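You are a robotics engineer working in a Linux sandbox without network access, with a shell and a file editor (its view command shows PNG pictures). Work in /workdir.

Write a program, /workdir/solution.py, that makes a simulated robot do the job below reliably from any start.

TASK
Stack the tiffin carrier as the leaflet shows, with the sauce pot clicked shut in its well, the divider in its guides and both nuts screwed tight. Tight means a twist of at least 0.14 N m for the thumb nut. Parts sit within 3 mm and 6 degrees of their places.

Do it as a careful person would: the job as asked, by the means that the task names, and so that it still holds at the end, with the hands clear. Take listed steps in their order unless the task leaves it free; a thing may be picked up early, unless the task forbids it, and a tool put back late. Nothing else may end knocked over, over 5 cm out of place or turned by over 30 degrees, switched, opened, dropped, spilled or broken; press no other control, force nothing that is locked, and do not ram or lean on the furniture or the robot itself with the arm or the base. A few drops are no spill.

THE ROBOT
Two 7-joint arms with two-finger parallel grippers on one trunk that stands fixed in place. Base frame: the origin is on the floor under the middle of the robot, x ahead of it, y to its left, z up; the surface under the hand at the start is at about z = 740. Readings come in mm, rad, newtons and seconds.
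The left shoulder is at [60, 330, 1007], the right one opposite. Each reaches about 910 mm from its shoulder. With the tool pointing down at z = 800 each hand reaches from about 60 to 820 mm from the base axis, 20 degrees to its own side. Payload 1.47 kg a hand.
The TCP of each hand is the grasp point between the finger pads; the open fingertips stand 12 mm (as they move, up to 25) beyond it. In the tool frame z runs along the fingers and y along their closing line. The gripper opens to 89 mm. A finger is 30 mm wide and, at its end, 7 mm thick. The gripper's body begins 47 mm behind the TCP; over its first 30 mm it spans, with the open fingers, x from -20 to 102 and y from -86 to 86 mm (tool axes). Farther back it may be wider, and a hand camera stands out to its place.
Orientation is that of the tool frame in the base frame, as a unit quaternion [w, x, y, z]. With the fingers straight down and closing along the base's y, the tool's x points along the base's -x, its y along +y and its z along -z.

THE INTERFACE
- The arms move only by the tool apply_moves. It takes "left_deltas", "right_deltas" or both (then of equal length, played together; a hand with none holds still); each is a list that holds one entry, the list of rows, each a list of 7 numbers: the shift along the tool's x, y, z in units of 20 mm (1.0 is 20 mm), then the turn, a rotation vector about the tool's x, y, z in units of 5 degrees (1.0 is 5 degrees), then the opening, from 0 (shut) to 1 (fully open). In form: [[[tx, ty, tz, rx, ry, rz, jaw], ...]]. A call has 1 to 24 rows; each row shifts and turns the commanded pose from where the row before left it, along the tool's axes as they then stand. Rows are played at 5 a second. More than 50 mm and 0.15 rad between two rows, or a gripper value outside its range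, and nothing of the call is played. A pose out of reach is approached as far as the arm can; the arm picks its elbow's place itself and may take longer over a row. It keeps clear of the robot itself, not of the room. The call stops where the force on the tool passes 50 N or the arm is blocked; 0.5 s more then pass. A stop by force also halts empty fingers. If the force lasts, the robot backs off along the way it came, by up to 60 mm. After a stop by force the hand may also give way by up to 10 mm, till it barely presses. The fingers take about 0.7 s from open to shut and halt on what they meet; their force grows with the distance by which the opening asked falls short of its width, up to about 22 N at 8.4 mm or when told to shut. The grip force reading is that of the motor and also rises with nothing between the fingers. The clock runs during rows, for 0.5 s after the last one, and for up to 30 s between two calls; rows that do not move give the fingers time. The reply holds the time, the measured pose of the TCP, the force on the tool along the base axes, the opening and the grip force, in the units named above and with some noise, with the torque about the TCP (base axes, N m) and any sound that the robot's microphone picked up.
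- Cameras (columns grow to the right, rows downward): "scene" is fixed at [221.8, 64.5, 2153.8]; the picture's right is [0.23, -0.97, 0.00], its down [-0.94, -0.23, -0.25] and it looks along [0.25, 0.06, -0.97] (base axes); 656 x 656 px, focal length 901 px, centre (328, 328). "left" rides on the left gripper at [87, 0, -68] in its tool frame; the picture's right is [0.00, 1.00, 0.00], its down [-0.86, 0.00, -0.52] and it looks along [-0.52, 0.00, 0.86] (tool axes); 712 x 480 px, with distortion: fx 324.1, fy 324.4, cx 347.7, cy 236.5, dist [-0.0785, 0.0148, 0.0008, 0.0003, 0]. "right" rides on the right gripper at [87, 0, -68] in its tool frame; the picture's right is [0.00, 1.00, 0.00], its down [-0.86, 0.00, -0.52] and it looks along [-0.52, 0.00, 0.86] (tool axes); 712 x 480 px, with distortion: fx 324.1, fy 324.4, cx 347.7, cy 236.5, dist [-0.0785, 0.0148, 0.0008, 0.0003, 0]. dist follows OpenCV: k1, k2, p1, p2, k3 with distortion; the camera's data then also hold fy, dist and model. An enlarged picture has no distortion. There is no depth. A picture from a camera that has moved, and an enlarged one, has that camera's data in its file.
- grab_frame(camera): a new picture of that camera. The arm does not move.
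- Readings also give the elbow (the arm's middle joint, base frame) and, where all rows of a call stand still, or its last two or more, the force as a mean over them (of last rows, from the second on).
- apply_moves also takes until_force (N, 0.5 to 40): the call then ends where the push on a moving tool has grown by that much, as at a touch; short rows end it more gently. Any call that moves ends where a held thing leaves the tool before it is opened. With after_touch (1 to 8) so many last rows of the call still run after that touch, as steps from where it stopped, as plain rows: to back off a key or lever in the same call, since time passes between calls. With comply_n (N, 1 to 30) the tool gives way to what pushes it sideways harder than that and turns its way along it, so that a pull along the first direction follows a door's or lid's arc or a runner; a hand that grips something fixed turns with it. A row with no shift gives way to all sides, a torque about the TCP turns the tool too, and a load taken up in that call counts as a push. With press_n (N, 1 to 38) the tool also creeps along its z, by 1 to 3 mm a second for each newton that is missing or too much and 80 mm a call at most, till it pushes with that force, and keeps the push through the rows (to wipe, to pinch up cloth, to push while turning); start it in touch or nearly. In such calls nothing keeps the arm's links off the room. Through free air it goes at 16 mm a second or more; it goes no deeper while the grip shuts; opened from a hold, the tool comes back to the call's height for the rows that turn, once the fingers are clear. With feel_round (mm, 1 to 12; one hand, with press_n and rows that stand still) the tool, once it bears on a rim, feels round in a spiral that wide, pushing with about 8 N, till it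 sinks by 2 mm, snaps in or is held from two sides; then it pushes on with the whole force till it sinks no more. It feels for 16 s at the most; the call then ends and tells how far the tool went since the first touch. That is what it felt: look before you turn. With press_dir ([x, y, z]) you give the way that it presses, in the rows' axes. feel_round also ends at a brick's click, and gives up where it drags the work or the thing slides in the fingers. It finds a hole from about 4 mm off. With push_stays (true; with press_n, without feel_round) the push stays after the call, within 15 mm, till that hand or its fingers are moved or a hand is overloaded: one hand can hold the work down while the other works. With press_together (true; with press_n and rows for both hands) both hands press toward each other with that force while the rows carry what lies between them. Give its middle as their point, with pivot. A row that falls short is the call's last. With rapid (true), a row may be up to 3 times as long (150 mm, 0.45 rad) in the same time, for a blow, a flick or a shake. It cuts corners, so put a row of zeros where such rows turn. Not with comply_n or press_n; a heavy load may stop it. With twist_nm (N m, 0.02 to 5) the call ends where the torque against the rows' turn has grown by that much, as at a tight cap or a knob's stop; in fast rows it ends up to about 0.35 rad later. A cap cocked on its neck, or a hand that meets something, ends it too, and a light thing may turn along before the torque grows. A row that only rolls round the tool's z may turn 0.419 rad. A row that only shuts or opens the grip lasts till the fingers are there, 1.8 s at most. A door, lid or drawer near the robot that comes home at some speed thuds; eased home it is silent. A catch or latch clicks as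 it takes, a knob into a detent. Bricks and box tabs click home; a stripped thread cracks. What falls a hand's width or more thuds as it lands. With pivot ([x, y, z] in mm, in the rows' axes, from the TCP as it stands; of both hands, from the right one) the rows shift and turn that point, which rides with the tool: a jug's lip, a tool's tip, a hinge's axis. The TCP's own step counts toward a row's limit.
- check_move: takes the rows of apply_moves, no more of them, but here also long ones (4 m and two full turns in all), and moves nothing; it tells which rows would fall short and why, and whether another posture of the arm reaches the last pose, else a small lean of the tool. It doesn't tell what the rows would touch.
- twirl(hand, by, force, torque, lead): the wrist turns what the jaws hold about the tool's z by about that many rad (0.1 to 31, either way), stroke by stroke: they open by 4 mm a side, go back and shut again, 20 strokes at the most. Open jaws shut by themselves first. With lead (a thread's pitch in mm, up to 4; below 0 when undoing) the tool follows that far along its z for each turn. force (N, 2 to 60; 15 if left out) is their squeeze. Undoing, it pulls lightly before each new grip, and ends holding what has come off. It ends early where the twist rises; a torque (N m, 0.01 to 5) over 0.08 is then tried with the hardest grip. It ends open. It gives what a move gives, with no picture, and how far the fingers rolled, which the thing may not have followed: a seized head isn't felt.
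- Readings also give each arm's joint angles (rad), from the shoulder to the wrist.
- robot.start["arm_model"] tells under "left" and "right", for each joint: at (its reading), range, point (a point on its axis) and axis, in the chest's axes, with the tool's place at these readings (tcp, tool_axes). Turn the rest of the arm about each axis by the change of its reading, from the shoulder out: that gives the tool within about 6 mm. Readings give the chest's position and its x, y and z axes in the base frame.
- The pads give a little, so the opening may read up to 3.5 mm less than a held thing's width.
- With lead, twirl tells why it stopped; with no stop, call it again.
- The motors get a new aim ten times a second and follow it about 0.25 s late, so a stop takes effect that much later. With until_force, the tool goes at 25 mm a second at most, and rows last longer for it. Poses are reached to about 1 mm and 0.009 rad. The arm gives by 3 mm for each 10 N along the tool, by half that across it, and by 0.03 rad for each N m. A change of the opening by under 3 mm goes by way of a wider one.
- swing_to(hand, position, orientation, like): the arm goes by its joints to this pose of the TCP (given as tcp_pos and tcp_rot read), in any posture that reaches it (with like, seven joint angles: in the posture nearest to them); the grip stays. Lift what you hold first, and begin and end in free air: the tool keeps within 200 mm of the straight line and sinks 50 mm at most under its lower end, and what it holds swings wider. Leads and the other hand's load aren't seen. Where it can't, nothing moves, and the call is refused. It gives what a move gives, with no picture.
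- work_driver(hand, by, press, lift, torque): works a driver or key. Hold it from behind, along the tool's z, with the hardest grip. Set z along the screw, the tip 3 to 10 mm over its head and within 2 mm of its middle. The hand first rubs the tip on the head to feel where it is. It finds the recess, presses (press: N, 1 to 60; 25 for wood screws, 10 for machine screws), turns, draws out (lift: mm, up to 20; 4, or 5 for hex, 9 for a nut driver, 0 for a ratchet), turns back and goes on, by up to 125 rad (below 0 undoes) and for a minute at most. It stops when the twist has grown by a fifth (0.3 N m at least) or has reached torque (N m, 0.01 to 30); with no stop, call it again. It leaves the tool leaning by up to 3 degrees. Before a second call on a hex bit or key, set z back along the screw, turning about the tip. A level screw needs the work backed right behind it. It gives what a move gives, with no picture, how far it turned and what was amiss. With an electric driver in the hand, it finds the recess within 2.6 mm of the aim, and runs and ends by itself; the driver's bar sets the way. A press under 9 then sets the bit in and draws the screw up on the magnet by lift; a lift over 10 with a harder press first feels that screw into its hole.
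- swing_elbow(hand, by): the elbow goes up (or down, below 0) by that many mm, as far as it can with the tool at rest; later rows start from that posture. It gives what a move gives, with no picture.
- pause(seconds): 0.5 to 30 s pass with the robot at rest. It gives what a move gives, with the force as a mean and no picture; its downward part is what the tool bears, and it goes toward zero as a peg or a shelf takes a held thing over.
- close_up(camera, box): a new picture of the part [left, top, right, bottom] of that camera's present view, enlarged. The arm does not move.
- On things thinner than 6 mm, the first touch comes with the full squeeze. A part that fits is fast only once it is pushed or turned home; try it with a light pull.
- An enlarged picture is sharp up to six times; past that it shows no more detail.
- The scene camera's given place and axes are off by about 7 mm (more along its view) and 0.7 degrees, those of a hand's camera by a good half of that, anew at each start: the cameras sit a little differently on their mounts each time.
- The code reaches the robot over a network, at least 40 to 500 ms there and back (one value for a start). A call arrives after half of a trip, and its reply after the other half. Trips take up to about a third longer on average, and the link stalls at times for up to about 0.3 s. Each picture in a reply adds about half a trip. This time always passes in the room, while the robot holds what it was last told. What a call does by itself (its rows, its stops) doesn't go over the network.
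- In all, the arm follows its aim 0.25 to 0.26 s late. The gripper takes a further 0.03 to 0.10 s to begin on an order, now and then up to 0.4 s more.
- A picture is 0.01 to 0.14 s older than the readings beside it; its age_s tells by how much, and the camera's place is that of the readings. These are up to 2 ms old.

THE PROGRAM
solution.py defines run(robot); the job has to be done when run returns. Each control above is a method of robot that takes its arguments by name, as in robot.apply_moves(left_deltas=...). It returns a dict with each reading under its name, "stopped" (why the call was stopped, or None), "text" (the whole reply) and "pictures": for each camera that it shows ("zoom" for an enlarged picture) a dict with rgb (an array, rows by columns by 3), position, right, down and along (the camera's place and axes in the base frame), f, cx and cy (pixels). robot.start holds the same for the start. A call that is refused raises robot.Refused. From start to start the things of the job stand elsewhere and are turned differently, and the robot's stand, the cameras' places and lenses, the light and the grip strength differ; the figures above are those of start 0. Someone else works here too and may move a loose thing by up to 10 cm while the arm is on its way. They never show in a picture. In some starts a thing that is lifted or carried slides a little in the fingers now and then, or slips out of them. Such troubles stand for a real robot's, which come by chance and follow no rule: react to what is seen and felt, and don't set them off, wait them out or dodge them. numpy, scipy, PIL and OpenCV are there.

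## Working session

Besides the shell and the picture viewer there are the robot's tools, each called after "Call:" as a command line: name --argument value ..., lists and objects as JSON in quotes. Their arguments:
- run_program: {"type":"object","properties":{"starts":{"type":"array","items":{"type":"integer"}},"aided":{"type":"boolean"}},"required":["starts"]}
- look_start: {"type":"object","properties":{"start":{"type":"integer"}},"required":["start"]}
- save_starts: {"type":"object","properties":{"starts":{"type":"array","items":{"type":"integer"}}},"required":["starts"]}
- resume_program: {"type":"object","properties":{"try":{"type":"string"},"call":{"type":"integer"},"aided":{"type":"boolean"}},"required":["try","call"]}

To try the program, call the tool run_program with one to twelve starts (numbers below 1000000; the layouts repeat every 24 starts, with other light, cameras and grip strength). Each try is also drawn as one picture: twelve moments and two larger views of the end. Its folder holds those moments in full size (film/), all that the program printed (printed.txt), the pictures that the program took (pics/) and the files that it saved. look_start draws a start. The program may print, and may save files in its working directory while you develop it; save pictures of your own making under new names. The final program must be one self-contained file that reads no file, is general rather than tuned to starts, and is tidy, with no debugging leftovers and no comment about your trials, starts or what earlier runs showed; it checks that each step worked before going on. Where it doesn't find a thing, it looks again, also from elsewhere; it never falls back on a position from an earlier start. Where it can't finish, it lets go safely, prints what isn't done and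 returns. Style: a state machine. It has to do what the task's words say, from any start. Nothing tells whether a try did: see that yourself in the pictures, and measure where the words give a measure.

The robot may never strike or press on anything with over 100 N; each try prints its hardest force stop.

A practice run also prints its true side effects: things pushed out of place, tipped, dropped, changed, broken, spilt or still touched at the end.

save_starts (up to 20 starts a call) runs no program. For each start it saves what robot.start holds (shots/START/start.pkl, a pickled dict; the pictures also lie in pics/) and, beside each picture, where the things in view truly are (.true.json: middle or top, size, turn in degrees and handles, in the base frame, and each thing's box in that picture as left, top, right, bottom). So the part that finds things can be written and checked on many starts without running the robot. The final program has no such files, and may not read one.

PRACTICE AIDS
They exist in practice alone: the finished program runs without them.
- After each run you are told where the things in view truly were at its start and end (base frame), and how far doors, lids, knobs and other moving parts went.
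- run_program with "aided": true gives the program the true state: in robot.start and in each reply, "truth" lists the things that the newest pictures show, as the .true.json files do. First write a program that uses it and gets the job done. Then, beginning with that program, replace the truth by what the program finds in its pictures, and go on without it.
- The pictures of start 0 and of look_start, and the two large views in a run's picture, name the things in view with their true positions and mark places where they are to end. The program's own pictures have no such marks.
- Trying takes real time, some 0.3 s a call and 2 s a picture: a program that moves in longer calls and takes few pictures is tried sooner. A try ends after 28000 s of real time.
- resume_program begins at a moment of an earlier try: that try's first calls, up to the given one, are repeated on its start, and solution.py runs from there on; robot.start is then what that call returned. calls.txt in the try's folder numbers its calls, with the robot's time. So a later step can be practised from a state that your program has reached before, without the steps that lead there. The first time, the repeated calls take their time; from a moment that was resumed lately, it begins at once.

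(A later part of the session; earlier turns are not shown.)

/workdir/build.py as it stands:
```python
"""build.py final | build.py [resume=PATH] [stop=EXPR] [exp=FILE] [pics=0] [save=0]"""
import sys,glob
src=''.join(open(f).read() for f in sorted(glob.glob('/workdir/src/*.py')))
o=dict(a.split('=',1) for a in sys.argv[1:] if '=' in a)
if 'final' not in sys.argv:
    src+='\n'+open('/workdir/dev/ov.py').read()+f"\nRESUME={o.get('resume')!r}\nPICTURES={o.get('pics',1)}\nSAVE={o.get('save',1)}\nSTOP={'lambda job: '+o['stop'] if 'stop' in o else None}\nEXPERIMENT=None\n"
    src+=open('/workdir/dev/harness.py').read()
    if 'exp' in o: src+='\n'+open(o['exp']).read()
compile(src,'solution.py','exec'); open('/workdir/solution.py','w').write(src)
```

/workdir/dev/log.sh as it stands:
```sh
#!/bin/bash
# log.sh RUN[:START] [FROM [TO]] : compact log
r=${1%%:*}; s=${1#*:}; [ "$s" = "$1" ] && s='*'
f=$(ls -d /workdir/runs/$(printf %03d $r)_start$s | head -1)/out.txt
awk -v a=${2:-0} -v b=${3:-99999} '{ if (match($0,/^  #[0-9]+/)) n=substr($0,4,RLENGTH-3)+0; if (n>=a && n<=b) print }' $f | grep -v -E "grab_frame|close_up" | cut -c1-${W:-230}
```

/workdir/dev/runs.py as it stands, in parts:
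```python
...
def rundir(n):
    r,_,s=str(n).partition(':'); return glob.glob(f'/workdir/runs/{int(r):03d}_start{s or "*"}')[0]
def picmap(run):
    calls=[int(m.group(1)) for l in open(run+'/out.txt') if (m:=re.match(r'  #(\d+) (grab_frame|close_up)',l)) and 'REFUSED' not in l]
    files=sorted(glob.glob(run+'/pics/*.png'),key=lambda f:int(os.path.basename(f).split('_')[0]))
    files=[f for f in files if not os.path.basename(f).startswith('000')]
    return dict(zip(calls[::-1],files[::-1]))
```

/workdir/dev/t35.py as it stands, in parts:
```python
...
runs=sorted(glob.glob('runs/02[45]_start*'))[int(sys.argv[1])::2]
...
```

```bash
cd /workdir && W=175 dev/log.sh 30:125 322 372 | grep -v "swing\|pause" | head -60
```

```text
 FIT fit_level divider_edges #322 at [632.22 142.01 793.  ] yaw 0.5 tilt 0.0 moved [0.25 0.49 0.  ] [0.   0.   0.04] agree 0.88
 FIT fit_level divider_edges #322 at [632.22 142.02 793.  ] yaw 0.6 tilt 0.0 moved [0.   0.01 0.  ] [0.   0.   0.02] agree 0.89
== state_find_part step 5 call 322 real 775
  #323 459s apply5 l [615.4, 143.3, 1025.4] w10.6 F[0.6, -0.3, 0.2] M[0.0, 0.01, 0.0]  
  #324 461s apply2 l [615.6, 143.4, 1025.3] w89.0 F[-0.02, 0.01, 0.0] M[-0.02, 0.01, 0.01]  
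  #326 463s apply1 l [515.2, -31.9, 1009.9] w89.0 F[0.3, 0.2, 0.5] M[0.01, -0.02, 0.0]  
 SPOT #328 pink tin: [544. -55.] [640. 209.] [614. 102.] [880.  41.]
 FIT fit_level tin_edges #329 at [544.66 -55.81 740.  ] yaw 89.2 tilt 0.0 moved [ 0.66 -0.81  0.  ] [ 0.   0.  -0.8] agree 0.79
  #330 466s apply1 l [515.2, -32.3, 1024.6] w89.0 F[0.3, 0.2, 0.2] M[0.01, -0.03, -0.01]  
  #332 470s apply3 l [473.8, -186.1, 967.8] w89.0 F[0.0, 0.3, -0.6] M[0.0, 0.03, -0.03]  
 TIN #334 pink tin
== state_pick step 5 call 334 real 789
 PICK left lean 0 skew 0 at [598.95 -56.57 788.95] heading -91 gap 23.9 relay None
  #335 473s apply2 l [473.7, -186.3, 968.1] w22.8 F[0.04, 0.06, -0.14] M[-0.03, -0.02, 0.01]  
  #336 474s apply3 l [459.2, -169.5, 1025.1] w22.8 F[0.2, -0.1, 0.1] M[-0.03, 0.01, 0.04]  
  #338 477s apply8 l [598.9, -56.8, 844.2] w22.8 F[-0.6, -0.5, 0.2] M[0.0, -0.01, 0.02]  
 FIT fit_level tin_edges #340 at [544.6  -56.28 740.  ] yaw 89.2 tilt 0.0 moved [-0.05 -0.47  0.  ] [ 0.  0. -0.] agree 0.95
  #341 480s apply2 l [599.5, -57.5, 824.1] w22.8 F[0.8, -1.0, -0.7] M[0.02, 0.01, 0.0]  
  #342 482s apply8 l [599.7, -56.5, 810.0] w22.8 F[-0.5, 0.6, 1.6] M[0.0, 0.0, 0.0] {'until_force': 6} stopped in row 6: TOUCH 
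!! TROUBLE state_pick the fingers met something beside the pink tin
PICK: the fingers met something beside the pink tin
== state_recover step 5 call 342 real 799
  #344 484s apply2 l [599.4, -56.8, 809.9] w30.7 F[0.05, 0.39, 0.16] M[-0.01, -0.01, -0.03]  
  #345 486s apply9 l [586.0, -47.7, 1025.0] w30.7 F[0.3, 0.8, 0.3] M[0.0, 0.04, -0.02]  
== state_find_carrier step 5 call 345 real 803
  #346 488s apply2 l [586.1, -47.5, 1024.6] w89.0 F[0.0, -0.08, 0.24] M[-0.01, 0.0, 0.03]  
  #348 491s apply1 l [594.8, 152.9, 1009.1] w89.0 F[0.0, 0.7, 0.2] M[-0.01, 0.01, 0.02]  
 FIT fit_level carrier_edges #351 at [632.08 141.65 740.  ] yaw 90.4 tilt 0.0 moved [1.08 0.15 0.  ] [0.   0.   0.42] agree 0.82
== state_find_part step 5 call 351 real 810
  #352 494s apply1 l [595.0, 153.2, 1025.4] w89.0 F[0.5, 0.5, 0.1] M[-0.01, -0.02, 0.01]  
  #354 496s apply1 l [514.3, -31.7, 1009.3] w89.0 F[0.5, 0.6, 1.0] M[0.01, 0.02, 0.02]  
 SPOT #356 pink tin: [558.  -2.] [640. 209.] [619. 104.] [878.  41.]
  #357 498s apply1 l [514.6, -31.6, 1025.1] w89.0 F[-0.1, -0.1, 0.0] M[-0.01, 0.0, -0.01]  
  #359 500s apply1 l [525.6, 19.0, 1009.2] w89.0 F[-0.9, -0.8, 0.8] M[0.04, -0.03, 0.01]  
 FIT fit_level tin_edges #362 at [557.46  -2.43 740.  ] yaw 90.6 tilt 0.0 moved [-0.04  0.07  0.  ] [0.   0.   0.62] agree 0.77
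  #363 502s apply1 l [525.6, 19.1, 1025.3] w89.0 F[0.4, 0.1, 0.4] M[-0.01, 0.03, -0.02]  
  #365 506s apply3 l [658.7, 104.1, 969.5] w89.0 F[0.0, 0.2, -0.2] M[-0.02, -0.01, 0.01]  
 TIN #367 pink tin
== state_pick step 5 call 367 real 826
 PICK left lean 0 skew 0 at [503.16  -3.02 788.95] heading -89 gap 80.6 relay None
  #368 509s apply2 l [658.6, 103.9, 969.1] w22.4 F[0.04, -0.11, 0.0] M[-0.02, 0.01, -0.02]  
  #369 510s apply3 l [646.5, 108.0, 1025.0] w22.4 F[-0.5, 0.3, -0.2] M[0.02, 0.03, -0.02]  
  #371 516s apply8 l [502.1, -3.0, 842.9] w22.4 F[0.1, 0.7, 0.1] M[0.01, 0.02, 0.01]  
```

```bash
cd /workdir && python3 build.py final && wc -l solution.py && awk 'length>120{print FILENAME": "FNR}' solution.py; python3 -m pyflakes solution.py 2>&1 | head; python3 - <<'E'
import ast,re,collections
s=open('/workdir/solution.py').read(); t=ast.parse(s)
names=set()
for n in ast.walk(t):
    if isinstance(n,(ast.FunctionDef,ast.ClassDef)): names.add(n.name)
    if isinstance(n,ast.Name) and isinstance(n.ctx,ast.Store): names.add(n.id)
    if isinstance(n,ast.Attribute) and isinstance(n.ctx,ast.Store): names.add(n.attr)
    if isinstance(n,ast.alias): names.add(n.asname or n.name)
    if isinstance(n,ast.arg): names.add(n.arg)
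c=collections.Counter(re.findall(r'\w+',s))
print([n for n in names if c[n]<2 and not n.startswith('state_')])
E
grep -n "#" solution.py | cut -c1-150; grep -n "print(\|open(\|import " solution.py; sed -n 1,40p solution.py
```

```text
2207 solution.py
python3.13: No module named pyflakes
[]
38:# ------------------------------------------------------------------------------------ geometry
118:# --------------------------------------------------------------------------------------- parts
438:# -------------------------------------------------------------------------------------- vision
440:# Colours as (hue, hue tolerance, least and most saturation) in log(R/G), log(B/G) from neutral.
653:# For parts found by their colour: its height, the range of length and width, and the filled share.
924:# ---------------------------------------------------------------------------------------- room
1051:# ---------------------------------------------------------------------------------------- arms
1062:# The left forearm as balls, from the wrist back along z; the right one is its mirror image.
1135:        # Of the shoulder's two mirror postures always the same is taken, so that swings stay small.
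1354:        # The shoulder changes between its mirror postures while the upper arm stands nearly upright.
1497:# ------------------------------------------------------------------------------------ planning
1499:# How far to the left the right hand takes parts, and how far it carries them.
1675:# ------------------------------------------------------------------------------- state machine
1682:# Twists in N m: where a nut begins to bear, what it is tightened to, and the least that will do.
1754:    # ---- looking
1772:        # From above, a tin has much the outline of the bare frame.
1823:    # ---- the carrier
1875:    # ---- the part in the fingers
1933:        # A part that has slid far down in the fingers stands on the table already at that touch.
1972:    # ---- states
6:import contextlib
7:import itertools
8:from dataclasses import dataclass
9:from enum import Enum, auto
11:import cv2
12:import numpy as np
13:from scipy import ndimage
14:from scipy.spatial.transform import Rotation
1730:                print(f'{self.state.name}: {trouble}')
1733:            print(f'Not done: the {step.kind.name}')
"""Stack the tiffin carrier in the leaflet's order and screw its two nuts tight.

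Lengths are in mm and angles in rad. A pose is a 4 x 4 matrix. A part's own frame has its origin
in the middle of its underside, z up, and x along its ears or its length.
"""
import contextlib
import itertools
from dataclasses import dataclass
from enum import Enum, auto

import cv2
import numpy as np
from scipy import ndimage
from scipy.spatial.transform import Rotation

TABLE_Z = 740.0
WORK_X = (240.0, 1000.0)
WORK_Y = (-380.0, 620.0)
X_AXIS, Y_AXIS, Z_AXIS = np.eye(3)
DEG, QUARTER = np.pi / 180, np.pi / 2


class Trouble(Exception):
    """A step did not go as it should; the message says what was seen or felt.

    `remedy` is the state to go on with, where the usual recovery would not help.
    """

    def __init__(self, message, remedy=None):
        super().__init__(message)
        self.remedy = remedy


class NoWay(Trouble):
    """An arm has found no way to a pose."""


# ------------------------------------------------------------------------------------ geometry

def unit(v):
```

```bash
cd /workdir && cp -r src src_v10 && cp solution.py dev/final_v10.py && python3 -c "import solution" && rm -rf __pycache__; df -h /workdir | tail -1
```

```text
/dev/vda        252G   21G   61G  26% /
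```

Call:
run_program --starts '[169,148,150,152,154,155,157,158,161,162,164,167]'

```text
start 169: the program ran to its end; ended at 1232 s after 937 calls; force stops 0; side effects: none; picture: runs/032_start169/film.png
truly, at the start (base frame, mm): tiffin frame middle [641.0, 176.0, 832.0], turned -97.0 degrees; green tiffin tin middle [422.0, 373.0, 762.0], turned 34.0 degrees; yellow tiffin tin middle [736.0, 388.0, 762.0], turned -107.0 degrees; pink tiffin tin middle [495.0, -118.0, 762.0], turned 130.0 degrees; divider middle [766.0, 188.0, 761.0], turned -86.0 degrees; sauce pot middle [404.0, 157.0, 752.0], turned 170.0 degrees; tiffin lid middle [751.0, 0.0, 752.0], turned -95.0 degrees; tiffin handle middle [790.0, -142.0, 761.0], turned -1.0 degrees; sauce pot stopper middle [423.0, 46.0, 747.0], turned -160.0 degrees; thumb nut middle [617.0, 11.0, 748.0], turned 87.0 degrees; thumb nut middle [531.0, 155.0, 748.0], turned -166.0 degrees; pink baby bottle middle [560.0, -425.0, 796.0], turned -90.0 degrees; teal baby bottle middle [645.0, -425.0, 796.0], turned -90.0 degrees; bottle caddy middle [640.0, -575.0, 756.0], turned -90.0 degrees; pink collar middle [560.0, -340.0, 749.0], turned -90.0 degrees; blue powder pot middle [560.0, -730.0, 761.0], turned -90.0 degrees
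truly, at the end (base frame, mm): tiffin frame middle [640.0, 176.0, 832.0], turned -98.0 degrees; green tiffin tin middle [640.0, 176.0, 770.0], turned -97.0 degrees; yellow tiffin tin middle [640.0, 177.0, 811.0], turned -99.0 degrees; pink tiffin tin middle [640.0, 177.0, 852.0], turned 83.0 degrees; tiffin lid middle [640.0, 175.0, 883.0], turned -57.0 degrees; tiffin handle middle [640.0, 175.0, 916.0], turned 82.0 degrees; thumb nut middle [630.0, 107.0, 908.0], turned 109.0 degrees; thumb nut middle [649.0, 244.0, 908.0], turned 140.0 degrees; pink baby bottle middle [560.0, -425.0, 796.0], turned -90.0 degrees; pink collar middle [560.0, -340.0, 749.0], turned -90.0 degrees
PICK: the sauce pot is no longer where it was
SET_DOWN: the handle has left the fingers
ALIGN: the left hand was stopped: stopped in row 7 (left hand): the held thing left the tool; the commanded pose is now the measured one

start 148: the program ran to its end; ended at 1316 s after 1003 calls; force stops 0; side effects: none; picture: runs/032_start148/film.png
truly, at the start (base frame, mm): tiffin frame middle [637.0, 221.0, 832.0], turned -83.0 degrees; green tiffin tin middle [393.0, 430.0, 762.0], turned -4.0 degrees; yellow tiffin tin middle [716.0, 453.0, 762.0], turned 21.0 degrees; pink tiffin tin middle [527.0, -15.0, 762.0], turned -152.0 degrees; divider middle [756.0, 252.0, 761.0], turned -100.0 degrees; sauce pot middle [562.0, 381.0, 752.0], turned -90.0 degrees; tiffin lid middle [707.0, 38.0, 752.0], turned -102.0 degrees; tiffin handle middle [730.0, -65.0, 761.0], turned 1.0 degrees; sauce pot stopper middle [458.0, 292.0, 747.0], turned 138.0 degrees; thumb nut middle [484.0, 165.0, 748.0], turned -99.0 degrees; thumb nut middle [814.0, 238.0, 748.0], turned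 -26.0 degrees; pink hood middle [560.0, -155.0, 763.0], turned -90.0 degrees; teal hood middle [645.0, -155.0, 763.0], turned -90.0 degrees; pink collar middle [560.0, -240.0, 749.0], turned -90.0 degrees; teal collar middle [645.0, -240.0, 749.0], turned -90.0 degrees; pink baby bottle middle [560.0, -325.0, 796.0], turned -90.0 degrees
truly, at the end (base frame, mm): tiffin frame middle [634.0, 221.0, 832.0], turned -84.0 degrees; green tiffin tin middle [635.0, 222.0, 770.0], turned -84.0 degrees; yellow tiffin tin middle [635.0, 220.0, 811.0], turned -84.0 degrees; pink tiffin tin middle [635.0, 222.0, 852.0], turned -84.0 degrees; tiffin lid middle [636.0, 220.0, 883.0], turned -73.0 degrees; tiffin handle middle [634.0, 222.0, 916.0], turned 96.0 degrees; thumb nut middle [628.0, 290.0, 908.0], turned -64.0 degrees; thumb nut middle [641.0, 153.0, 908.0], turned -73.0 degrees; pink baby bottle middle [560.0, -325.0, 796.0], turned -90.0 degrees; blue powder pot middle [560.0, -630.0, 761.0], turned -90.0 degrees
ALIGN: the left hand was stopped: stopped in row 10 (left hand): the held thing left the tool; the commanded pose is now the measured one

start 150: the program ran to its end; ended at 1327 s after 861 calls; force stops 0; side effects: none; picture: runs/032_start150/film.png
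truly, at the start (base frame, mm): tiffin frame middle [593.0, 154.0, 832.0], turned -92.0 degrees; green tiffin tin middle [525.0, 380.0, 762.0], turned -150.0 degrees; yellow tiffin tin middle [726.0, 354.0, 762.0], turned -80.0 degrees; pink tiffin tin middle [572.0, -64.0, 762.0], turned 87.0 degrees; divider middle [718.0, 83.0, 761.0], turned -127.0 degrees; sauce pot middle [409.0, 97.0, 752.0], turned -142.0 degrees; tiffin lid middle [727.0, -63.0, 752.0], turned -143.0 degrees; tiffin handle middle [841.0, -185.0, 761.0], turned 7.0 degrees; sauce pot stopper middle [474.0, 251.0, 747.0], turned 172.0 degrees; thumb nut middle [410.0, 152.0, 748.0], turned 97.0 degrees; thumb nut middle [460.0, 154.0, 748.0], turned 164.0 degrees; pink hood middle [560.0, -255.0, 763.0], turned -90.0 degrees; teal hood middle [645.0, -255.0, 763.0], turned -90.0 degrees; pink collar middle [560.0, -340.0, 749.0], turned -90.0 degrees; divider holder middle [718.0, 83.0, 748.0], turned -127.0 degrees; yellow hood middle [730.0, -255.0, 763.0], turned -90.0 degrees
truly, at the end (base frame, mm): tiffin frame middle [592.0, 152.0, 832.0], turned -95.0 degrees; green tiffin tin middle [593.0, 152.0, 770.0], turned -94.0 degrees; yellow tiffin tin middle [592.0, 152.0, 811.0], turned -94.0 degrees; pink tiffin tin middle [592.0, 152.0, 852.0], turned -94.0 degrees; tiffin lid middle [592.0, 151.0, 883.0], turned -137.0 degrees; tiffin handle middle [592.0, 153.0, 916.0], turned 86.0 degrees; thumb nut middle [587.0, 84.0, 908.0], turned 77.0 degrees; thumb nut middle [598.0, 221.0, 908.0], turned 129.0 degrees; pink collar middle [560.0, -340.0, 749.0], turned -90.0 degrees
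PICK: the fingers closed to 0.0 mm on the sauce pot

start 152: the program ran to its end; ended at 1222 s after 924 calls; force stops 0; side effects: none; picture: runs/032_start152/film.png
truly, at the start (base frame, mm): tiffin frame middle [634.0, 152.0, 832.0], turned -93.0 degrees; green tiffin tin middle [583.0, 382.0, 762.0], turned -82.0 degrees; yellow tiffin tin middle [755.0, 386.0, 762.0], turned -5.0 degrees; pink tiffin tin middle [520.0, -119.0, 762.0], turned 95.0 degrees; divider middle [755.0, 126.0, 761.0], turned -75.0 degrees; sauce pot middle [497.0, 188.0, 752.0], turned -116.0 degrees; tiffin lid middle [702.0, -34.0, 752.0], turned 81.0 degrees; tiffin handle middle [868.0, -212.0, 761.0], turned -8.0 degrees; sauce pot stopper middle [492.0, 95.0, 747.0], turned 28.0 degrees; thumb nut middle [411.0, 176.0, 748.0], turned -103.0 degrees; thumb nut middle [451.0, 36.0, 748.0], turned -10.0 degrees; pink hood middle [560.0, -255.0, 763.0], turned -90.0 degrees; teal hood middle [645.0, -255.0, 763.0], turned -90.0 degrees
truly, at the end (base frame, mm): tiffin frame middle [633.0, 154.0, 832.0], turned -95.0 degrees; green tiffin tin middle [633.0, 154.0, 770.0], turned 85.0 degrees; yellow tiffin tin middle [633.0, 155.0, 811.0], turned -96.0 degrees; pink tiffin tin middle [633.0, 155.0, 852.0], turned 86.0 degrees; tiffin lid middle [632.0, 154.0, 883.0], turned 93.0 degrees; tiffin handle middle [633.0, 155.0, 916.0], turned 85.0 degrees; thumb nut middle [638.0, 223.0, 908.0], turned -125.0 degrees; thumb nut middle [627.0, 85.0, 908.0], turned -17.0 degrees; pink baby bottle middle [560.0, -425.0, 796.0], turned -90.0 degrees; pink collar middle [560.0, -340.0, 749.0], turned -90.0 degrees

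start 154: the program ran to its end; ended at 1264 s after 859 calls; force stops 0; side effects: none; picture: runs/032_start154/film.png
truly, at the start (base frame, mm): tiffin frame middle [641.0, 170.0, 832.0], turned -85.0 degrees; green tiffin tin middle [583.0, 354.0, 762.0], turned -93.0 degrees; yellow tiffin tin middle [728.0, 381.0, 762.0], turned -82.0 degrees; pink tiffin tin middle [489.0, -77.0, 762.0], turned 121.0 degrees; divider middle [774.0, 171.0, 761.0], turned -90.0 degrees; sauce pot middle [380.0, 267.0, 752.0], turned -79.0 degrees; tiffin lid middle [680.0, -17.0, 752.0], turned -73.0 degrees; tiffin handle middle [848.0, -121.0, 761.0], turned 0.0 degrees; sauce pot stopper middle [508.0, 73.0, 747.0], turned 126.0 degrees; thumb nut middle [517.0, 165.0, 748.0], turned -122.0 degrees; thumb nut middle [389.0, 117.0, 748.0], turned 85.0 degrees; pink hood middle [560.0, -255.0, 763.0], turned -90.0 degrees; teal hood middle [645.0, -255.0, 763.0], turned -90.0 degrees; pink collar middle [560.0, -340.0, 749.0], turned -90.0 degrees; yellow hood middle [730.0, -255.0, 763.0], turned -90.0 degrees; teal collar middle [645.0, -340.0, 749.0], turned -90.0 degrees
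truly, at the end (base frame, mm): tiffin frame middle [642.0, 172.0, 832.0], turned -86.0 degrees; green tiffin tin middle [643.0, 172.0, 770.0], turned -86.0 degrees; yellow tiffin tin middle [643.0, 172.0, 811.0], turned -86.0 degrees; pink tiffin tin middle [643.0, 172.0, 852.0], turned 94.0 degrees; tiffin lid middle [643.0, 172.0, 883.0], turned -54.0 degrees; tiffin handle middle [643.0, 171.0, 916.0], turned -86.0 degrees; thumb nut middle [638.0, 240.0, 908.0], turned -72.0 degrees; thumb nut middle [647.0, 103.0, 908.0], turned 59.0 degrees; pink collar middle [560.0, -340.0, 749.0], turned -90.0 degrees
ALIGN: the left hand was stopped: stopped in row 4 (left hand): the held thing left the tool; the commanded pose is now the measured one

start 155: the program ran to its end; ended at 1492 s after 937 calls; force stops 0; side effects: none; picture: runs/032_start155/film.png
truly, at the start (base frame, mm): tiffin frame middle [652.0, 139.0, 832.0], turned -85.0 degrees; green tiffin tin middle [487.0, 355.0, 762.0], turned 176.0 degrees; yellow tiffin tin middle [730.0, 323.0, 762.0], turned 177.0 degrees; pink tiffin tin middle [493.0, -120.0, 762.0], turned -160.0 degrees; divider middle [755.0, 191.0, 761.0], turned -89.0 degrees; sauce pot middle [501.0, 170.0, 752.0], turned 36.0 degrees; tiffin lid middle [683.0, -58.0, 752.0], turned -158.0 degrees; tiffin handle middle [854.0, -163.0, 761.0], turned -163.0 degrees; sauce pot stopper middle [819.0, 146.0, 747.0], turned 157.0 degrees; thumb nut middle [575.0, 18.0, 748.0], turned -120.0 degrees; thumb nut middle [548.0, 106.0, 748.0], turned -14.0 degrees; pink hood middle [560.0, -255.0, 763.0], turned -90.0 degrees; divider holder middle [755.0, 191.0, 748.0], turned -89.0 degrees; teal hood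 middle [645.0, -255.0, 763.0], turned -90.0 degrees
truly, at the end (base frame, mm): tiffin frame middle [650.0, 141.0, 832.0], turned -85.0 degrees; green tiffin tin middle [651.0, 142.0, 770.0], turned 95.0 degrees; yellow tiffin tin middle [651.0, 142.0, 811.0], turned -85.0 degrees; pink tiffin tin middle [650.0, 140.0, 852.0], turned -85.0 degrees; tiffin lid middle [650.0, 140.0, 883.0], turned -114.0 degrees; tiffin handle middle [650.0, 141.0, 916.0], turned 96.0 degrees; thumb nut middle [656.0, 72.0, 908.0], turned -115.0 degrees; thumb nut middle [644.0, 210.0, 908.0], turned -159.0 degrees; pink baby bottle middle [560.0, -425.0, 796.0], turned -90.0 degrees; pink collar middle [560.0, -340.0, 749.0], turned -90.0 degrees
ALIGN: the left hand was stopped: stopped in row 8 (left hand): the held thing left the tool; the commanded pose is now the measured one

start 157: the program ran to its end; ended at 1388 s after 891 calls; force stops 0; side effects: none; picture: runs/032_start157/film.png
truly, at the start (base frame, mm): tiffin frame middle [572.0, 206.0, 832.0], turned 179.0 degrees; green tiffin tin middle [580.0, 434.0, 762.0], turned -93.0 degrees; yellow tiffin tin middle [758.0, 424.0, 762.0], turned 168.0 degrees; pink tiffin tin middle [385.0, 33.0, 762.0], turned 68.0 degrees; divider middle [743.0, 194.0, 761.0], turned -95.0 degrees; sauce pot middle [499.0, 311.0, 752.0], turned -53.0 degrees; tiffin lid middle [642.0, 48.0, 752.0], turned -80.0 degrees; tiffin handle middle [744.0, -92.0, 761.0], turned -4.0 degrees; sauce pot stopper middle [401.0, 264.0, 747.0], turned -51.0 degrees; thumb nut middle [792.0, 108.0, 748.0], turned 11.0 degrees; thumb nut middle [370.0, 343.0, 748.0], turned -2.0 degrees; pink hood middle [560.0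, -155.0, 763.0], turned -90.0 degrees; teal hood middle [645.0, -155.0, 763.0], turned -90.0 degrees; pink collar middle [560.0, -240.0, 749.0], turned -90.0 degrees; pink baby bottle middle [560.0, -325.0, 796.0], turned -90.0 degrees; teal collar middle [645.0, -240.0, 749.0], turned -90.0 degrees
truly, at the end (base frame, mm): tiffin frame middle [574.0, 206.0, 832.0], turned 179.0 degrees; green tiffin tin middle [575.0, 205.0, 770.0], turned 180.0 degrees; yellow tiffin tin middle [573.0, 205.0, 811.0], turned 180.0 degrees; pink tiffin tin middle [574.0, 205.0, 852.0], turned 0.0 degrees; tiffin lid middle [574.0, 205.0, 883.0], turned -65.0 degrees; tiffin handle middle [575.0, 205.0, 916.0], turned -1.0 degrees; thumb nut middle [505.0, 206.0, 908.0], turned 150.0 degrees; thumb nut middle [643.0, 205.0, 908.0], turned -47.0 degrees; pink baby bottle middle [560.0, -325.0, 796.0], turned -90.0 degrees; blue powder pot middle [560.0, -630.0, 761.0], turned -90.0 degrees

start 158: the program ran to its end; ended at 1667 s after 1060 calls; force stops 0; side effects: none; picture: runs/032_start158/film.png
truly, at the start (base frame, mm): tiffin frame middle [609.0, 136.0, 832.0], turned -93.0 degrees; green tiffin tin middle [457.0, 351.0, 762.0], turned 9.0 degrees; yellow tiffin tin middle [756.0, 362.0, 762.0], turned -98.0 degrees; pink tiffin tin middle [528.0, -60.0, 762.0], turned 158.0 degrees; divider middle [754.0, 86.0, 761.0], turned -64.0 degrees; sauce pot middle [638.0, 277.0, 752.0], turned 50.0 degrees; tiffin lid middle [712.0, -45.0, 752.0], turned -179.0 degrees; tiffin handle middle [801.0, -186.0, 761.0], turned -3.0 degrees; sauce pot stopper middle [502.0, -182.0, 747.0], turned -10.0 degrees; thumb nut middle [443.0, 65.0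, 748.0], turned 36.0 degrees; thumb nut middle [494.0, 131.0, 748.0], turned -78.0 degrees; pink hood middle [560.0, -255.0, 763.0], turned -90.0 degrees; pink collar middle [560.0, -340.0, 749.0], turned -90.0 degrees; teal hood middle [645.0, -255.0, 763.0], turned -90.0 degrees
truly, at the end (base frame, mm): tiffin frame middle [609.0, 135.0, 832.0], turned -94.0 degrees; green tiffin tin middle [608.0, 136.0, 770.0], turned -94.0 degrees; yellow tiffin tin middle [608.0, 135.0, 811.0], turned 86.0 degrees; pink tiffin tin middle [609.0, 136.0, 852.0], turned 86.0 degrees; tiffin lid middle [608.0, 135.0, 883.0], turned -176.0 degrees; tiffin handle middle [608.0, 135.0, 916.0], turned 87.0 degrees; thumb nut middle [604.0, 66.0, 908.0], turned 32.0 degrees; thumb nut middle [613.0, 204.0, 908.0], turned 146.0 degrees; pink baby bottle middle [560.0, -425.0, 796.0], turned -90.0 degrees; pink collar middle [560.0, -340.0, 749.0], turned -90.0 degrees
ALIGN: the left hand was stopped: stopped in row 9 (left hand): the held thing left the tool; the commanded pose is now the measured one
ALIGN: the left hand was stopped: stopped in row 7 (left hand): the held thing left the tool; the commanded pose is now the measured one
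PICK: the lid is no longer where it was
SET_DOWN: the right hand was stopped: stopped in row 2 (right hand): the held thing left the tool; the commanded pose is now the measured one
SET_DOWN: the right hand was stopped: stopped in row 1 (right hand): the held thing left the tool; the commanded pose is now the measured one

start 161: the program ran to its end; ended at 1491 s after 1045 calls; force stops 0; side effects: none; picture: runs/032_start161/film.png
truly, at the start (base frame, mm): tiffin frame middle [620.0, 125.0, 832.0], turned -62.0 degrees; green tiffin tin middle [600.0, 362.0, 762.0], turned -66.0 degrees; yellow tiffin tin middle [778.0, 355.0, 762.0], turned -104.0 degrees; pink tiffin tin middle [543.0, -124.0, 762.0], turned -162.0 degrees; divider middle [774.0, 126.0, 761.0], turned -108.0 degrees; sauce pot middle [477.0, 11.0, 752.0], turned 72.0 degrees; tiffin lid middle [727.0, -51.0, 752.0], turned -177.0 degrees; tiffin handle middle [742.0, -173.0, 761.0], turned 15.0 degrees; sauce pot stopper middle [772.0, 208.0, 747.0], turned -2.0 degrees; thumb nut middle [438.0, 159.0, 748.0], turned 40.0 degrees; thumb nut middle [497.0, 218.0, 748.0], turned 172.0 degrees; pink hood middle [560.0, -255.0, 763.0], turned -90.0 degrees; teal hood middle [645.0, -255.0, 763.0], turned -90.0 degrees; pink collar middle [560.0, -340.0, 749.0], turned -90.0 degrees; yellow hood middle [730.0, -255.0, 763.0], turned -90.0 degrees; teal collar middle [645.0, -340.0, 749.0], turned -90.0 degrees
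truly, at the end (base frame, mm): tiffin frame middle [618.0, 124.0, 832.0], turned -66.0 degrees; green tiffin tin middle [618.0, 124.0, 770.0], turned 114.0 degrees; yellow tiffin tin middle [618.0, 124.0, 811.0], turned 114.0 degrees; pink tiffin tin middle [618.0, 124.0, 852.0], turned -66.0 degrees; tiffin lid middle [618.0, 124.0, 883.0], turned 155.0 degrees; tiffin handle middle [618.0, 124.0, 916.0], turned -66.0 degrees; thumb nut middle [589.0, 187.0, 908.0], turned 34.0 degrees; thumb nut middle [646.0, 62.0, 908.0], turned 136.0 degrees; pink collar middle [560.0, -340.0, 749.0], turned -90.0 degrees
ALIGN: the left arm was stopped: stopped (left hand): the held thing left the tool; the commanded pose is now the measured one
ALIGN: the left arm was stopped: stopped (left hand): the held thing left the tool; the commanded pose is now the measured one
SET_DOWN: the right arm was stopped: stopped (right hand): the held thing left the tool; the commanded pose is now the measured one

start 162: the program ran to its end; ended at 1783 s after 986 calls; force stops 0; side effects: none; picture: runs/032_start162/film.png
truly, at the start (base frame, mm): tiffin frame middle [615.0, 145.0, 832.0], turned -95.0 degrees; green tiffin tin middle [479.0, 372.0, 762.0], turned -180.0 degrees; yellow tiffin tin middle [711.0, 351.0, 762.0], turned -59.0 degrees; pink tiffin tin middle [427.0, -136.0, 762.0], turned 18.0 degrees; divider middle [756.0, 171.0, 761.0], turned -81.0 degrees; sauce pot middle [508.0, -19.0, 752.0], turned -90.0 degrees; tiffin lid middle [622.0, -30.0, 752.0], turned -90.0 degrees; tiffin handle middle [809.0, -133.0, 761.0], turned 2.0 degrees; sauce pot stopper middle [499.0, 177.0, 747.0], turned -122.0 degrees; thumb nut middle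 [386.0, 147.0, 748.0], turned 37.0 degrees; thumb nut middle [450.0, 234.0, 748.0], turned -81.0 degrees; pink hood middle [560.0, -255.0, 763.0], turned -90.0 degrees; teal hood middle [645.0, -255.0, 763.0], turned -90.0 degrees; yellow hood middle [730.0, -255.0, 763.0], turned -90.0 degrees; divider holder middle [756.0, 171.0, 748.0], turned -81.0 degrees; pink collar middle [560.0, -340.0, 749.0], turned -90.0 degrees
truly, at the end (base frame, mm): tiffin frame middle [612.0, 146.0, 832.0], turned -98.0 degrees; green tiffin tin middle [612.0, 145.0, 770.0], turned 83.0 degrees; yellow tiffin tin middle [611.0, 145.0, 811.0], turned -97.0 degrees; pink tiffin tin middle [611.0, 145.0, 852.0], turned 83.0 degrees; tiffin lid middle [612.0, 145.0, 883.0], turned -82.0 degrees; tiffin handle middle [611.0, 145.0, 916.0], turned 83.0 degrees; thumb nut middle [621.0, 214.0, 908.0], turned 32.0 degrees; thumb nut middle [603.0, 77.0, 908.0], turned -118.0 degrees; pink collar middle [560.0, -340.0, 749.0], turned -90.0 degrees
PICK: the fingers closed to 0.1 mm on the pink tin
ALIGN: the left arm was stopped: stopped (left hand): the held thing left the tool; the commanded pose is now the measured one
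ALIGN: the left hand was stopped: stopped in row 1 (left hand): the held thing left the tool; the commanded pose is now the measured one
ALIGN: the left arm was stopped: stopped (left hand): the held thing left the tool; the commanded pose is now the measured one

start 164: the program ran to its end; ended at 798 s after 606 calls; force stops 0; side effects: none; picture: runs/032_start164/film.png
truly, at the start (base frame, mm): tiffin frame middle [645.0, 114.0, 832.0], turned -94.0 degrees; green tiffin tin middle [508.0, 417.0, 762.0], turned -55.0 degrees; yellow tiffin tin middle [747.0, 357.0, 762.0], turned -63.0 degrees; pink tiffin tin middle [609.0, -72.0, 762.0], turned -14.0 degrees; divider middle [755.0, 138.0, 761.0], turned -77.0 degrees; sauce pot middle [576.0, 277.0, 752.0], turned -15.0 degrees; tiffin lid middle [777.0, -51.0, 752.0], turned 90.0 degrees; tiffin handle middle [669.0, -189.0, 761.0], turned 4.0 degrees; sauce pot stopper middle [416.0, 19.0, 747.0], turned 29.0 degrees; thumb nut middle [447.0, 158.0, 748.0], turned -45.0 degrees; thumb nut middle [479.0, 216.0, 748.0], turned 21.0 degrees; pink hood middle [560.0, -255.0, 763.0], turned -90.0 degrees; teal hood middle [645.0, -255.0, 763.0], turned -90.0 degrees; pink collar middle [560.0, -340.0, 749.0], turned -90.0 degrees; teal collar middle [645.0, -340.0, 749.0], turned -90.0 degrees; pink baby bottle middle [560.0, -425.0, 796.0], turned -90.0 degrees
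truly, at the end (base frame, mm): tiffin frame middle [644.0, 114.0, 832.0], turned -95.0 degrees; green tiffin tin middle [645.0, 113.0, 770.0], turned -95.0 degrees; yellow tiffin tin middle [643.0, 113.0, 811.0], turned -95.0 degrees; pink tiffin tin middle [609.0, -72.0, 762.0], turned -14.0 degrees; divider middle [648.0, 115.0, 811.0], turned -7.0 degrees; tiffin lid middle [777.0, -51.0, 752.0], turned 90.0 degrees; tiffin handle middle [669.0, -189.0, 761.0], turned 4.0 degrees; thumb nut middle [447.0, 158.0, 748.0], turned -45.0 degrees; thumb nut middle [479.0, 216.0, 748.0], turned 21.0 degrees; pink collar middle [560.0, -340.0, 749.0], turned -90.0 degrees
PICK: the fingers closed to 0.1 mm on the green tin
CHECK: the divider does not sit in its seat
CHECK: the divider does not sit in its seat
CHECK: the divider does not sit in its seat
CHECK: the divider does not sit in its seat
CHECK: the divider does not sit in its seat
CHECK: the divider does not sit in its seat
CHECK: the divider does not sit in its seat
CHECK: the divider does not sit in its seat
CHECK: the divider does not sit in its seat
Not done: the divider
Not done: the pink tin
Not done: the lid
Not done: the handle
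Not done: the nut
Not done: the nut

start 167: the program ran to its end; ended at 1608 s after 949 calls; force stops 0; side effects: none; picture: runs/032_start167/film.png
truly, at the start (base frame, mm): tiffin frame middle [639.0, 145.0, 832.0], turned 92.0 degrees; green tiffin tin middle [515.0, 366.0, 762.0], turned -47.0 degrees; yellow tiffin tin middle [711.0, 359.0, 762.0], turned -91.0 degrees; pink tiffin tin middle [565.0, -56.0, 762.0], turned -87.0 degrees; divider middle [763.0, 167.0, 761.0], turned -65.0 degrees; sauce pot middle [474.0, 97.0, 752.0], turned -19.0 degrees; tiffin lid middle [717.0, -44.0, 752.0], turned -61.0 degrees; tiffin handle middle [721.0, -172.0, 761.0], turned 176.0 degrees; sauce pot stopper middle [417.0, 205.0, 747.0], turned -12.0 degrees; thumb nut middle [367.0, 93.0, 748.0], turned -33.0 degrees; thumb nut middle [529.0, 229.0, 748.0], turned -136.0 degrees; pink hood middle [560.0, -255.0, 763.0], turned -90.0 degrees; teal hood middle [645.0, -255.0, 763.0], turned -90.0 degrees; pink collar middle [560.0, -340.0, 749.0], turned -90.0 degrees; yellow hood middle [730.0, -255.0, 763.0], turned -90.0 degrees; teal collar middle [645.0, -340.0, 749.0], turned -90.0 degrees
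truly, at the end (base frame, mm): tiffin frame middle [638.0, 144.0, 832.0], turned 94.0 degrees; green tiffin tin middle [639.0, 144.0, 770.0], turned 94.0 degrees; yellow tiffin tin middle [638.0, 145.0, 811.0], turned -86.0 degrees; pink tiffin tin middle [638.0, 145.0, 852.0], turned -86.0 degrees; tiffin lid middle [638.0, 144.0, 883.0], turned -43.0 degrees; tiffin handle middle [639.0, 143.0, 916.0], turned 94.0 degrees; thumb nut middle [634.0, 213.0, 908.0], turned -58.0 degrees; thumb nut middle [643.0, 75.0, 908.0], turned -171.0 degrees; pink baby bottle middle [560.0, -425.0, 796.0], turned -90.0 degrees; pink collar middle [560.0, -340.0, 749.0], turned -90.0 degrees
ALIGN: the left arm was stopped: stopped (left hand): the held thing left the tool; the commanded pose is now the measured one
SET_DOWN: the right hand was stopped: stopped in row 9 (right hand): the held thing left the tool; the commanded pose is now the measured one
```

```bash
cd /workdir; ls runs | tail -14 | tr '\n' ' '; ls runs/032_start164; head -c 1500 runs/032_start164/calls.txt; echo; grep -n "left the tool" runs/032_start158/calls.txt | cut -c1-400; ls runs/032_start164/pics | wc -l; cat dev/runs.py; cat dev/sh.py
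```

```text
030_start144 030_start146 032_start148 032_start150 032_start152 032_start154 032_start155 032_start157 032_start158 032_start161 032_start162 032_start164 032_start167 032_start169 calls.txt
film
film.png
pics
printed.txt
solution.py
1 1.0 s apply_moves
2 3.3 s swing_to
3 5.1 s apply_moves
4 7.7 s swing_to
5 10.5 s swing_to
6 12.5 s swing_to
7 14.3 s swing_to
8 15.4 s pause
9 15.5 s grab_frame
10 17.8 s swing_to
11 18.9 s pause
12 19.0 s grab_frame
13 22.1 s swing_to
14 23.2 s pause
15 23.3 s grab_frame
16 29.0 s swing_to
17 29.8 s apply_moves
18 30.9 s pause
19 31.0 s grab_frame
20 31.5 s close_up
21 32.7 s apply_moves
22 34.8 s swing_to
23 35.6 s apply_moves
24 36.7 s pause
25 36.8 s grab_frame
26 37.1 s close_up
27 38.1 s apply_moves
28 39.8 s swing_to
29 41.6 s swing_to
30 42.6 s apply_moves
31 43.7 s pause
32 43.8 s grab_frame
33 44.9 s apply_moves
34 47.4 s swing_to
35 48.4 s pause
36 48.5 s close_up
37 50.3 s swing_to
38 51.4 s pause
39 51.5 s close_up
40 53.5 s swing_to
41 54.6 s pause
42 54.7 s close_up
43 57.2 s swing_to
44 58.3 s pause
45 58.4 s close_up
46 60.1 s swing_to
47 61.2 s pause
48 61.3 s close_up
49 62.8 s swing_to
50 63.9 s pause
51 64.0 s close_up
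52 67.4 s apply_moves
53 71.3 s swing_to
54 72.1 s apply_moves
55 73.2 s pause
56 73.3 s grab_frame
57 73.6 s close_up
58 74.5 s apply_moves
59 77.6 s swing_to
60 79.0 s apply_moves
61 80.1 s pause
62 80.2 s grab_frame
63 81.6 s apply_moves
64 83.9 s swing_to
65 86.2 s swing_to
66 89.4 s swing_to
67 92.5 s swing_to
68 93.7 s pause
69 93.8 s close_up
70 95.7 s swing_to
71 96.8 s pause
72 96.9 s close_up
73 98.5 s swing_to
74 99.6 s pause
75 99.8 s close_up
76 102.1 s swing_to
77 103.2 s pause
78 103.3 s close_up
79 105.5 s swing_to
80 106.
258
import glob,re,os
def rundir(n):
    r,_,s=str(n).partition(':'); return glob.glob(f'/workdir/runs/{int(r):03d}_start{s or "*"}')[0]
def picmap(run):
    calls=[int(m.group(1)) for l in open(run+'/out.txt') if (m:=re.match(r'  #(\d+) (grab_frame|close_up)',l)) and 'REFUSED' not in l]
    files=sorted(glob.glob(run+'/pics/*.png'),key=lambda f:int(os.path.basename(f).split('_')[0]))
    files=[f for f in files if not os.path.basename(f).startswith('000')]
    return dict(zip(calls[::-1],files[::-1]))
import sys,cv2,numpy as np,glob
exec(open('/workdir/dev/ov.py').read()+open('/workdir/dev/runs.py').read())
run=rundir(sys.argv[1]); pm=picmap(run); ims=[]; cols=2; w=None
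for a in sys.argv[2:]:
    if a[0]=='c': cols=int(a[1:]); continue
    if a[0]=='w': w=int(a[1:]); continue
    if a[0]=='@': run=rundir(a[1:]); pm=picmap(run); continue
    raw=a[0]=='r'; n=int(a.lstrip('r'))
    f=[] if raw else sorted(glob.glob(f'{run}/f{n:04d}_*.jpg'))
    if f: i=cv2.imread(f[-1])
    else: i=cv2.imread(pm[n]); i=np.clip(i*1.35,0,255).astype(np.uint8)
    cv2.putText(i,a,(5,20),0,0.7,(255,0,255),2); ims.append(i)
sheet(ims,'/workdir/dev/o.png',cols,w)
```

View /workdir/runs/032_start164/film.png

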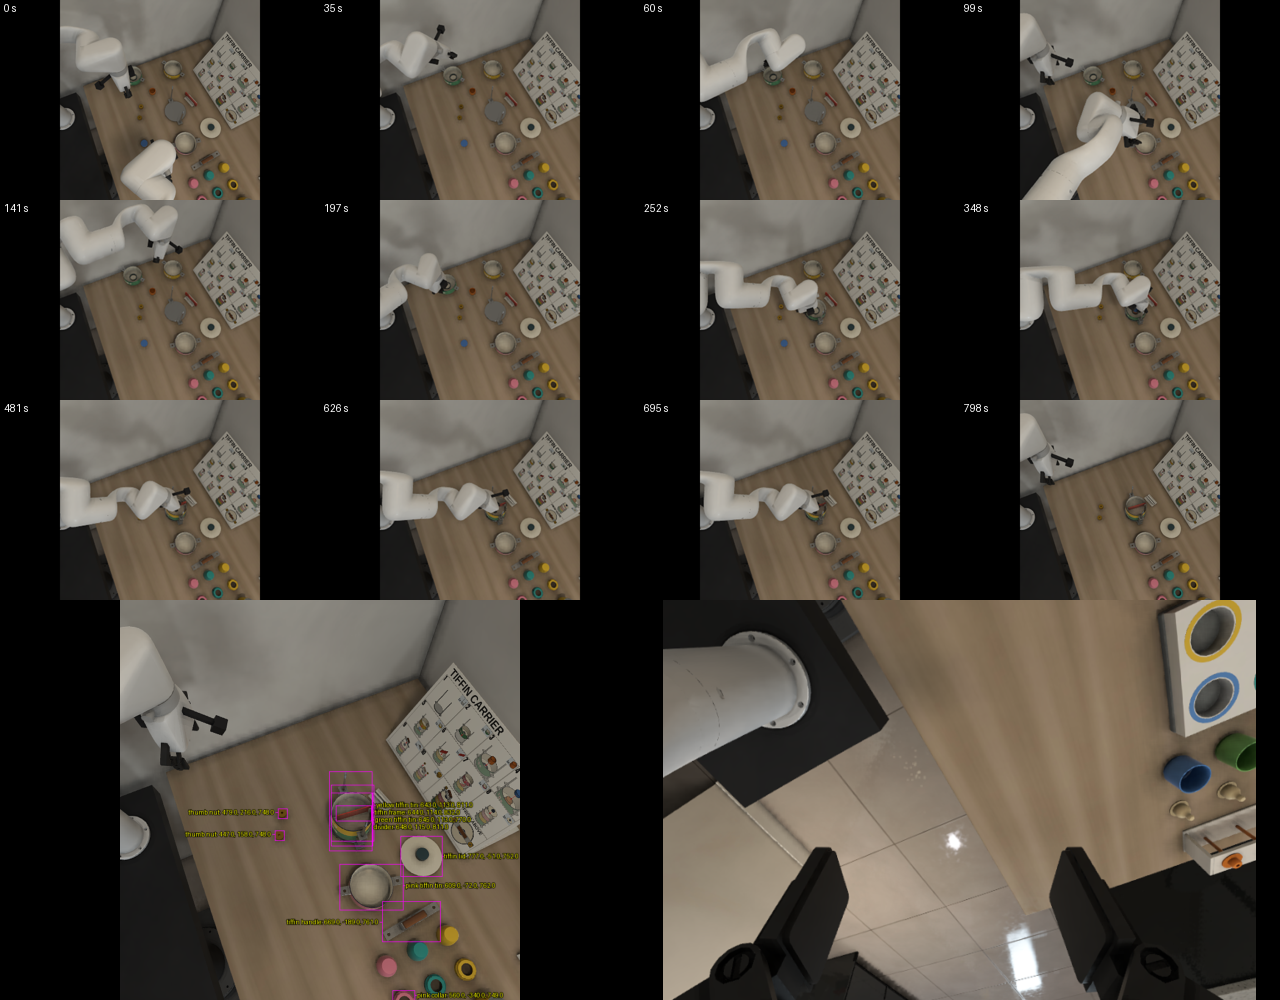

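```bash
cd /workdir && python3 - <<'E'
s=open('dev/runs.py').read()
s=s.replace("def picmap(run):\n","""def picmap(run):
    if not os.path.exists(run+'/out.txt'):
        calls=[int(l.split()[0]) for l in open(run+'/calls.txt') if l.split()[3] in ('grab_frame','close_up')]
        files=sorted(glob.glob(run+'/pics/*.png'),key=lambda f:int(os.path.basename(f).split('_')[0]))
        files=[f for f in files if not os.path.basename(f).startswith('000')]
        return dict(zip(calls[::-1],files[::-1]))
""")
open('dev/runs.py','w').write(s)
exec(s)
pm=picmap(rundir('32:164')); print(len(pm)); print([(n,os.path.basename(f)[-8:-4]) for n,f in sorted(pm.items()) if 330<n<470])
E
```

```text
126
[(336, 'zoom'), (341, 'zoom'), (347, 'zoom'), (364, 'zoom'), (370, 'left'), (371, 'zoom'), (376, 'left'), (377, 'zoom'), (392, 'zoom'), (398, 'left'), (399, 'zoom'), (404, 'left'), (405, 'zoom'), (420, 'zoom'), (426, 'left'), (427, 'zoom'), (432, 'left'), (433, 'zoom'), (448, 'zoom'), (454, 'left'), (455, 'zoom'), (460, 'left'), (461, 'zoom')]
```

```bash
cd /workdir && python3 dev/sh.py 032:164 r331 r336 r341 r347 r364 r371 r377 r392 r399 c3 w1800
```

```text
Traceback (most recent call last):
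  File "/workdir/dev/sh.py", line 11, in <module>
    else: i=cv2.imread(pm[n]); i=np.clip(i*1.35,0,255).astype(np.uint8)
                       ~~^^^
KeyError: 331
```

View /workdir/dev/o.png

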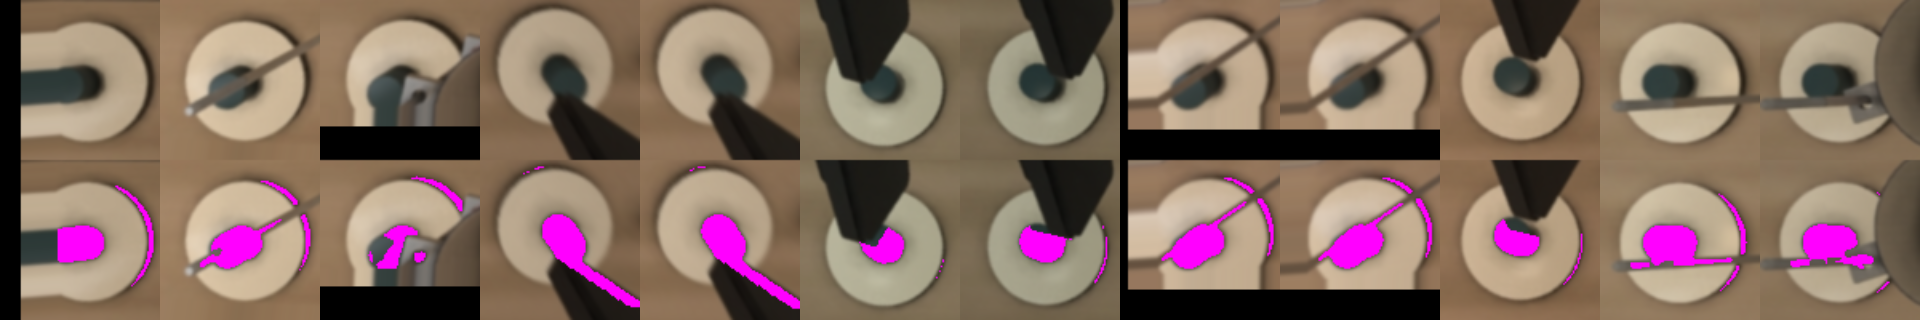

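```bash
cd /workdir && python3 dev/sh.py 032:164 r330 r336 r341 r347 r364 r371 r377 r392 r399 c3 w1800
```

```text
(no output)
```

View /workdir/dev/o.png

```text
read_image /workdir/dev/o.png failed: ret.returncode=1, ret.stderr=b'convert: the picture is 5400x3648 pixels; each side may be at most 4096\n'
```

```bash
cd /workdir && python3 dev/sh.py 032:164 r330 r336 r341 r347 r364 r371 r377 r392 r399 c3 w640
```

```text
(no output)
```

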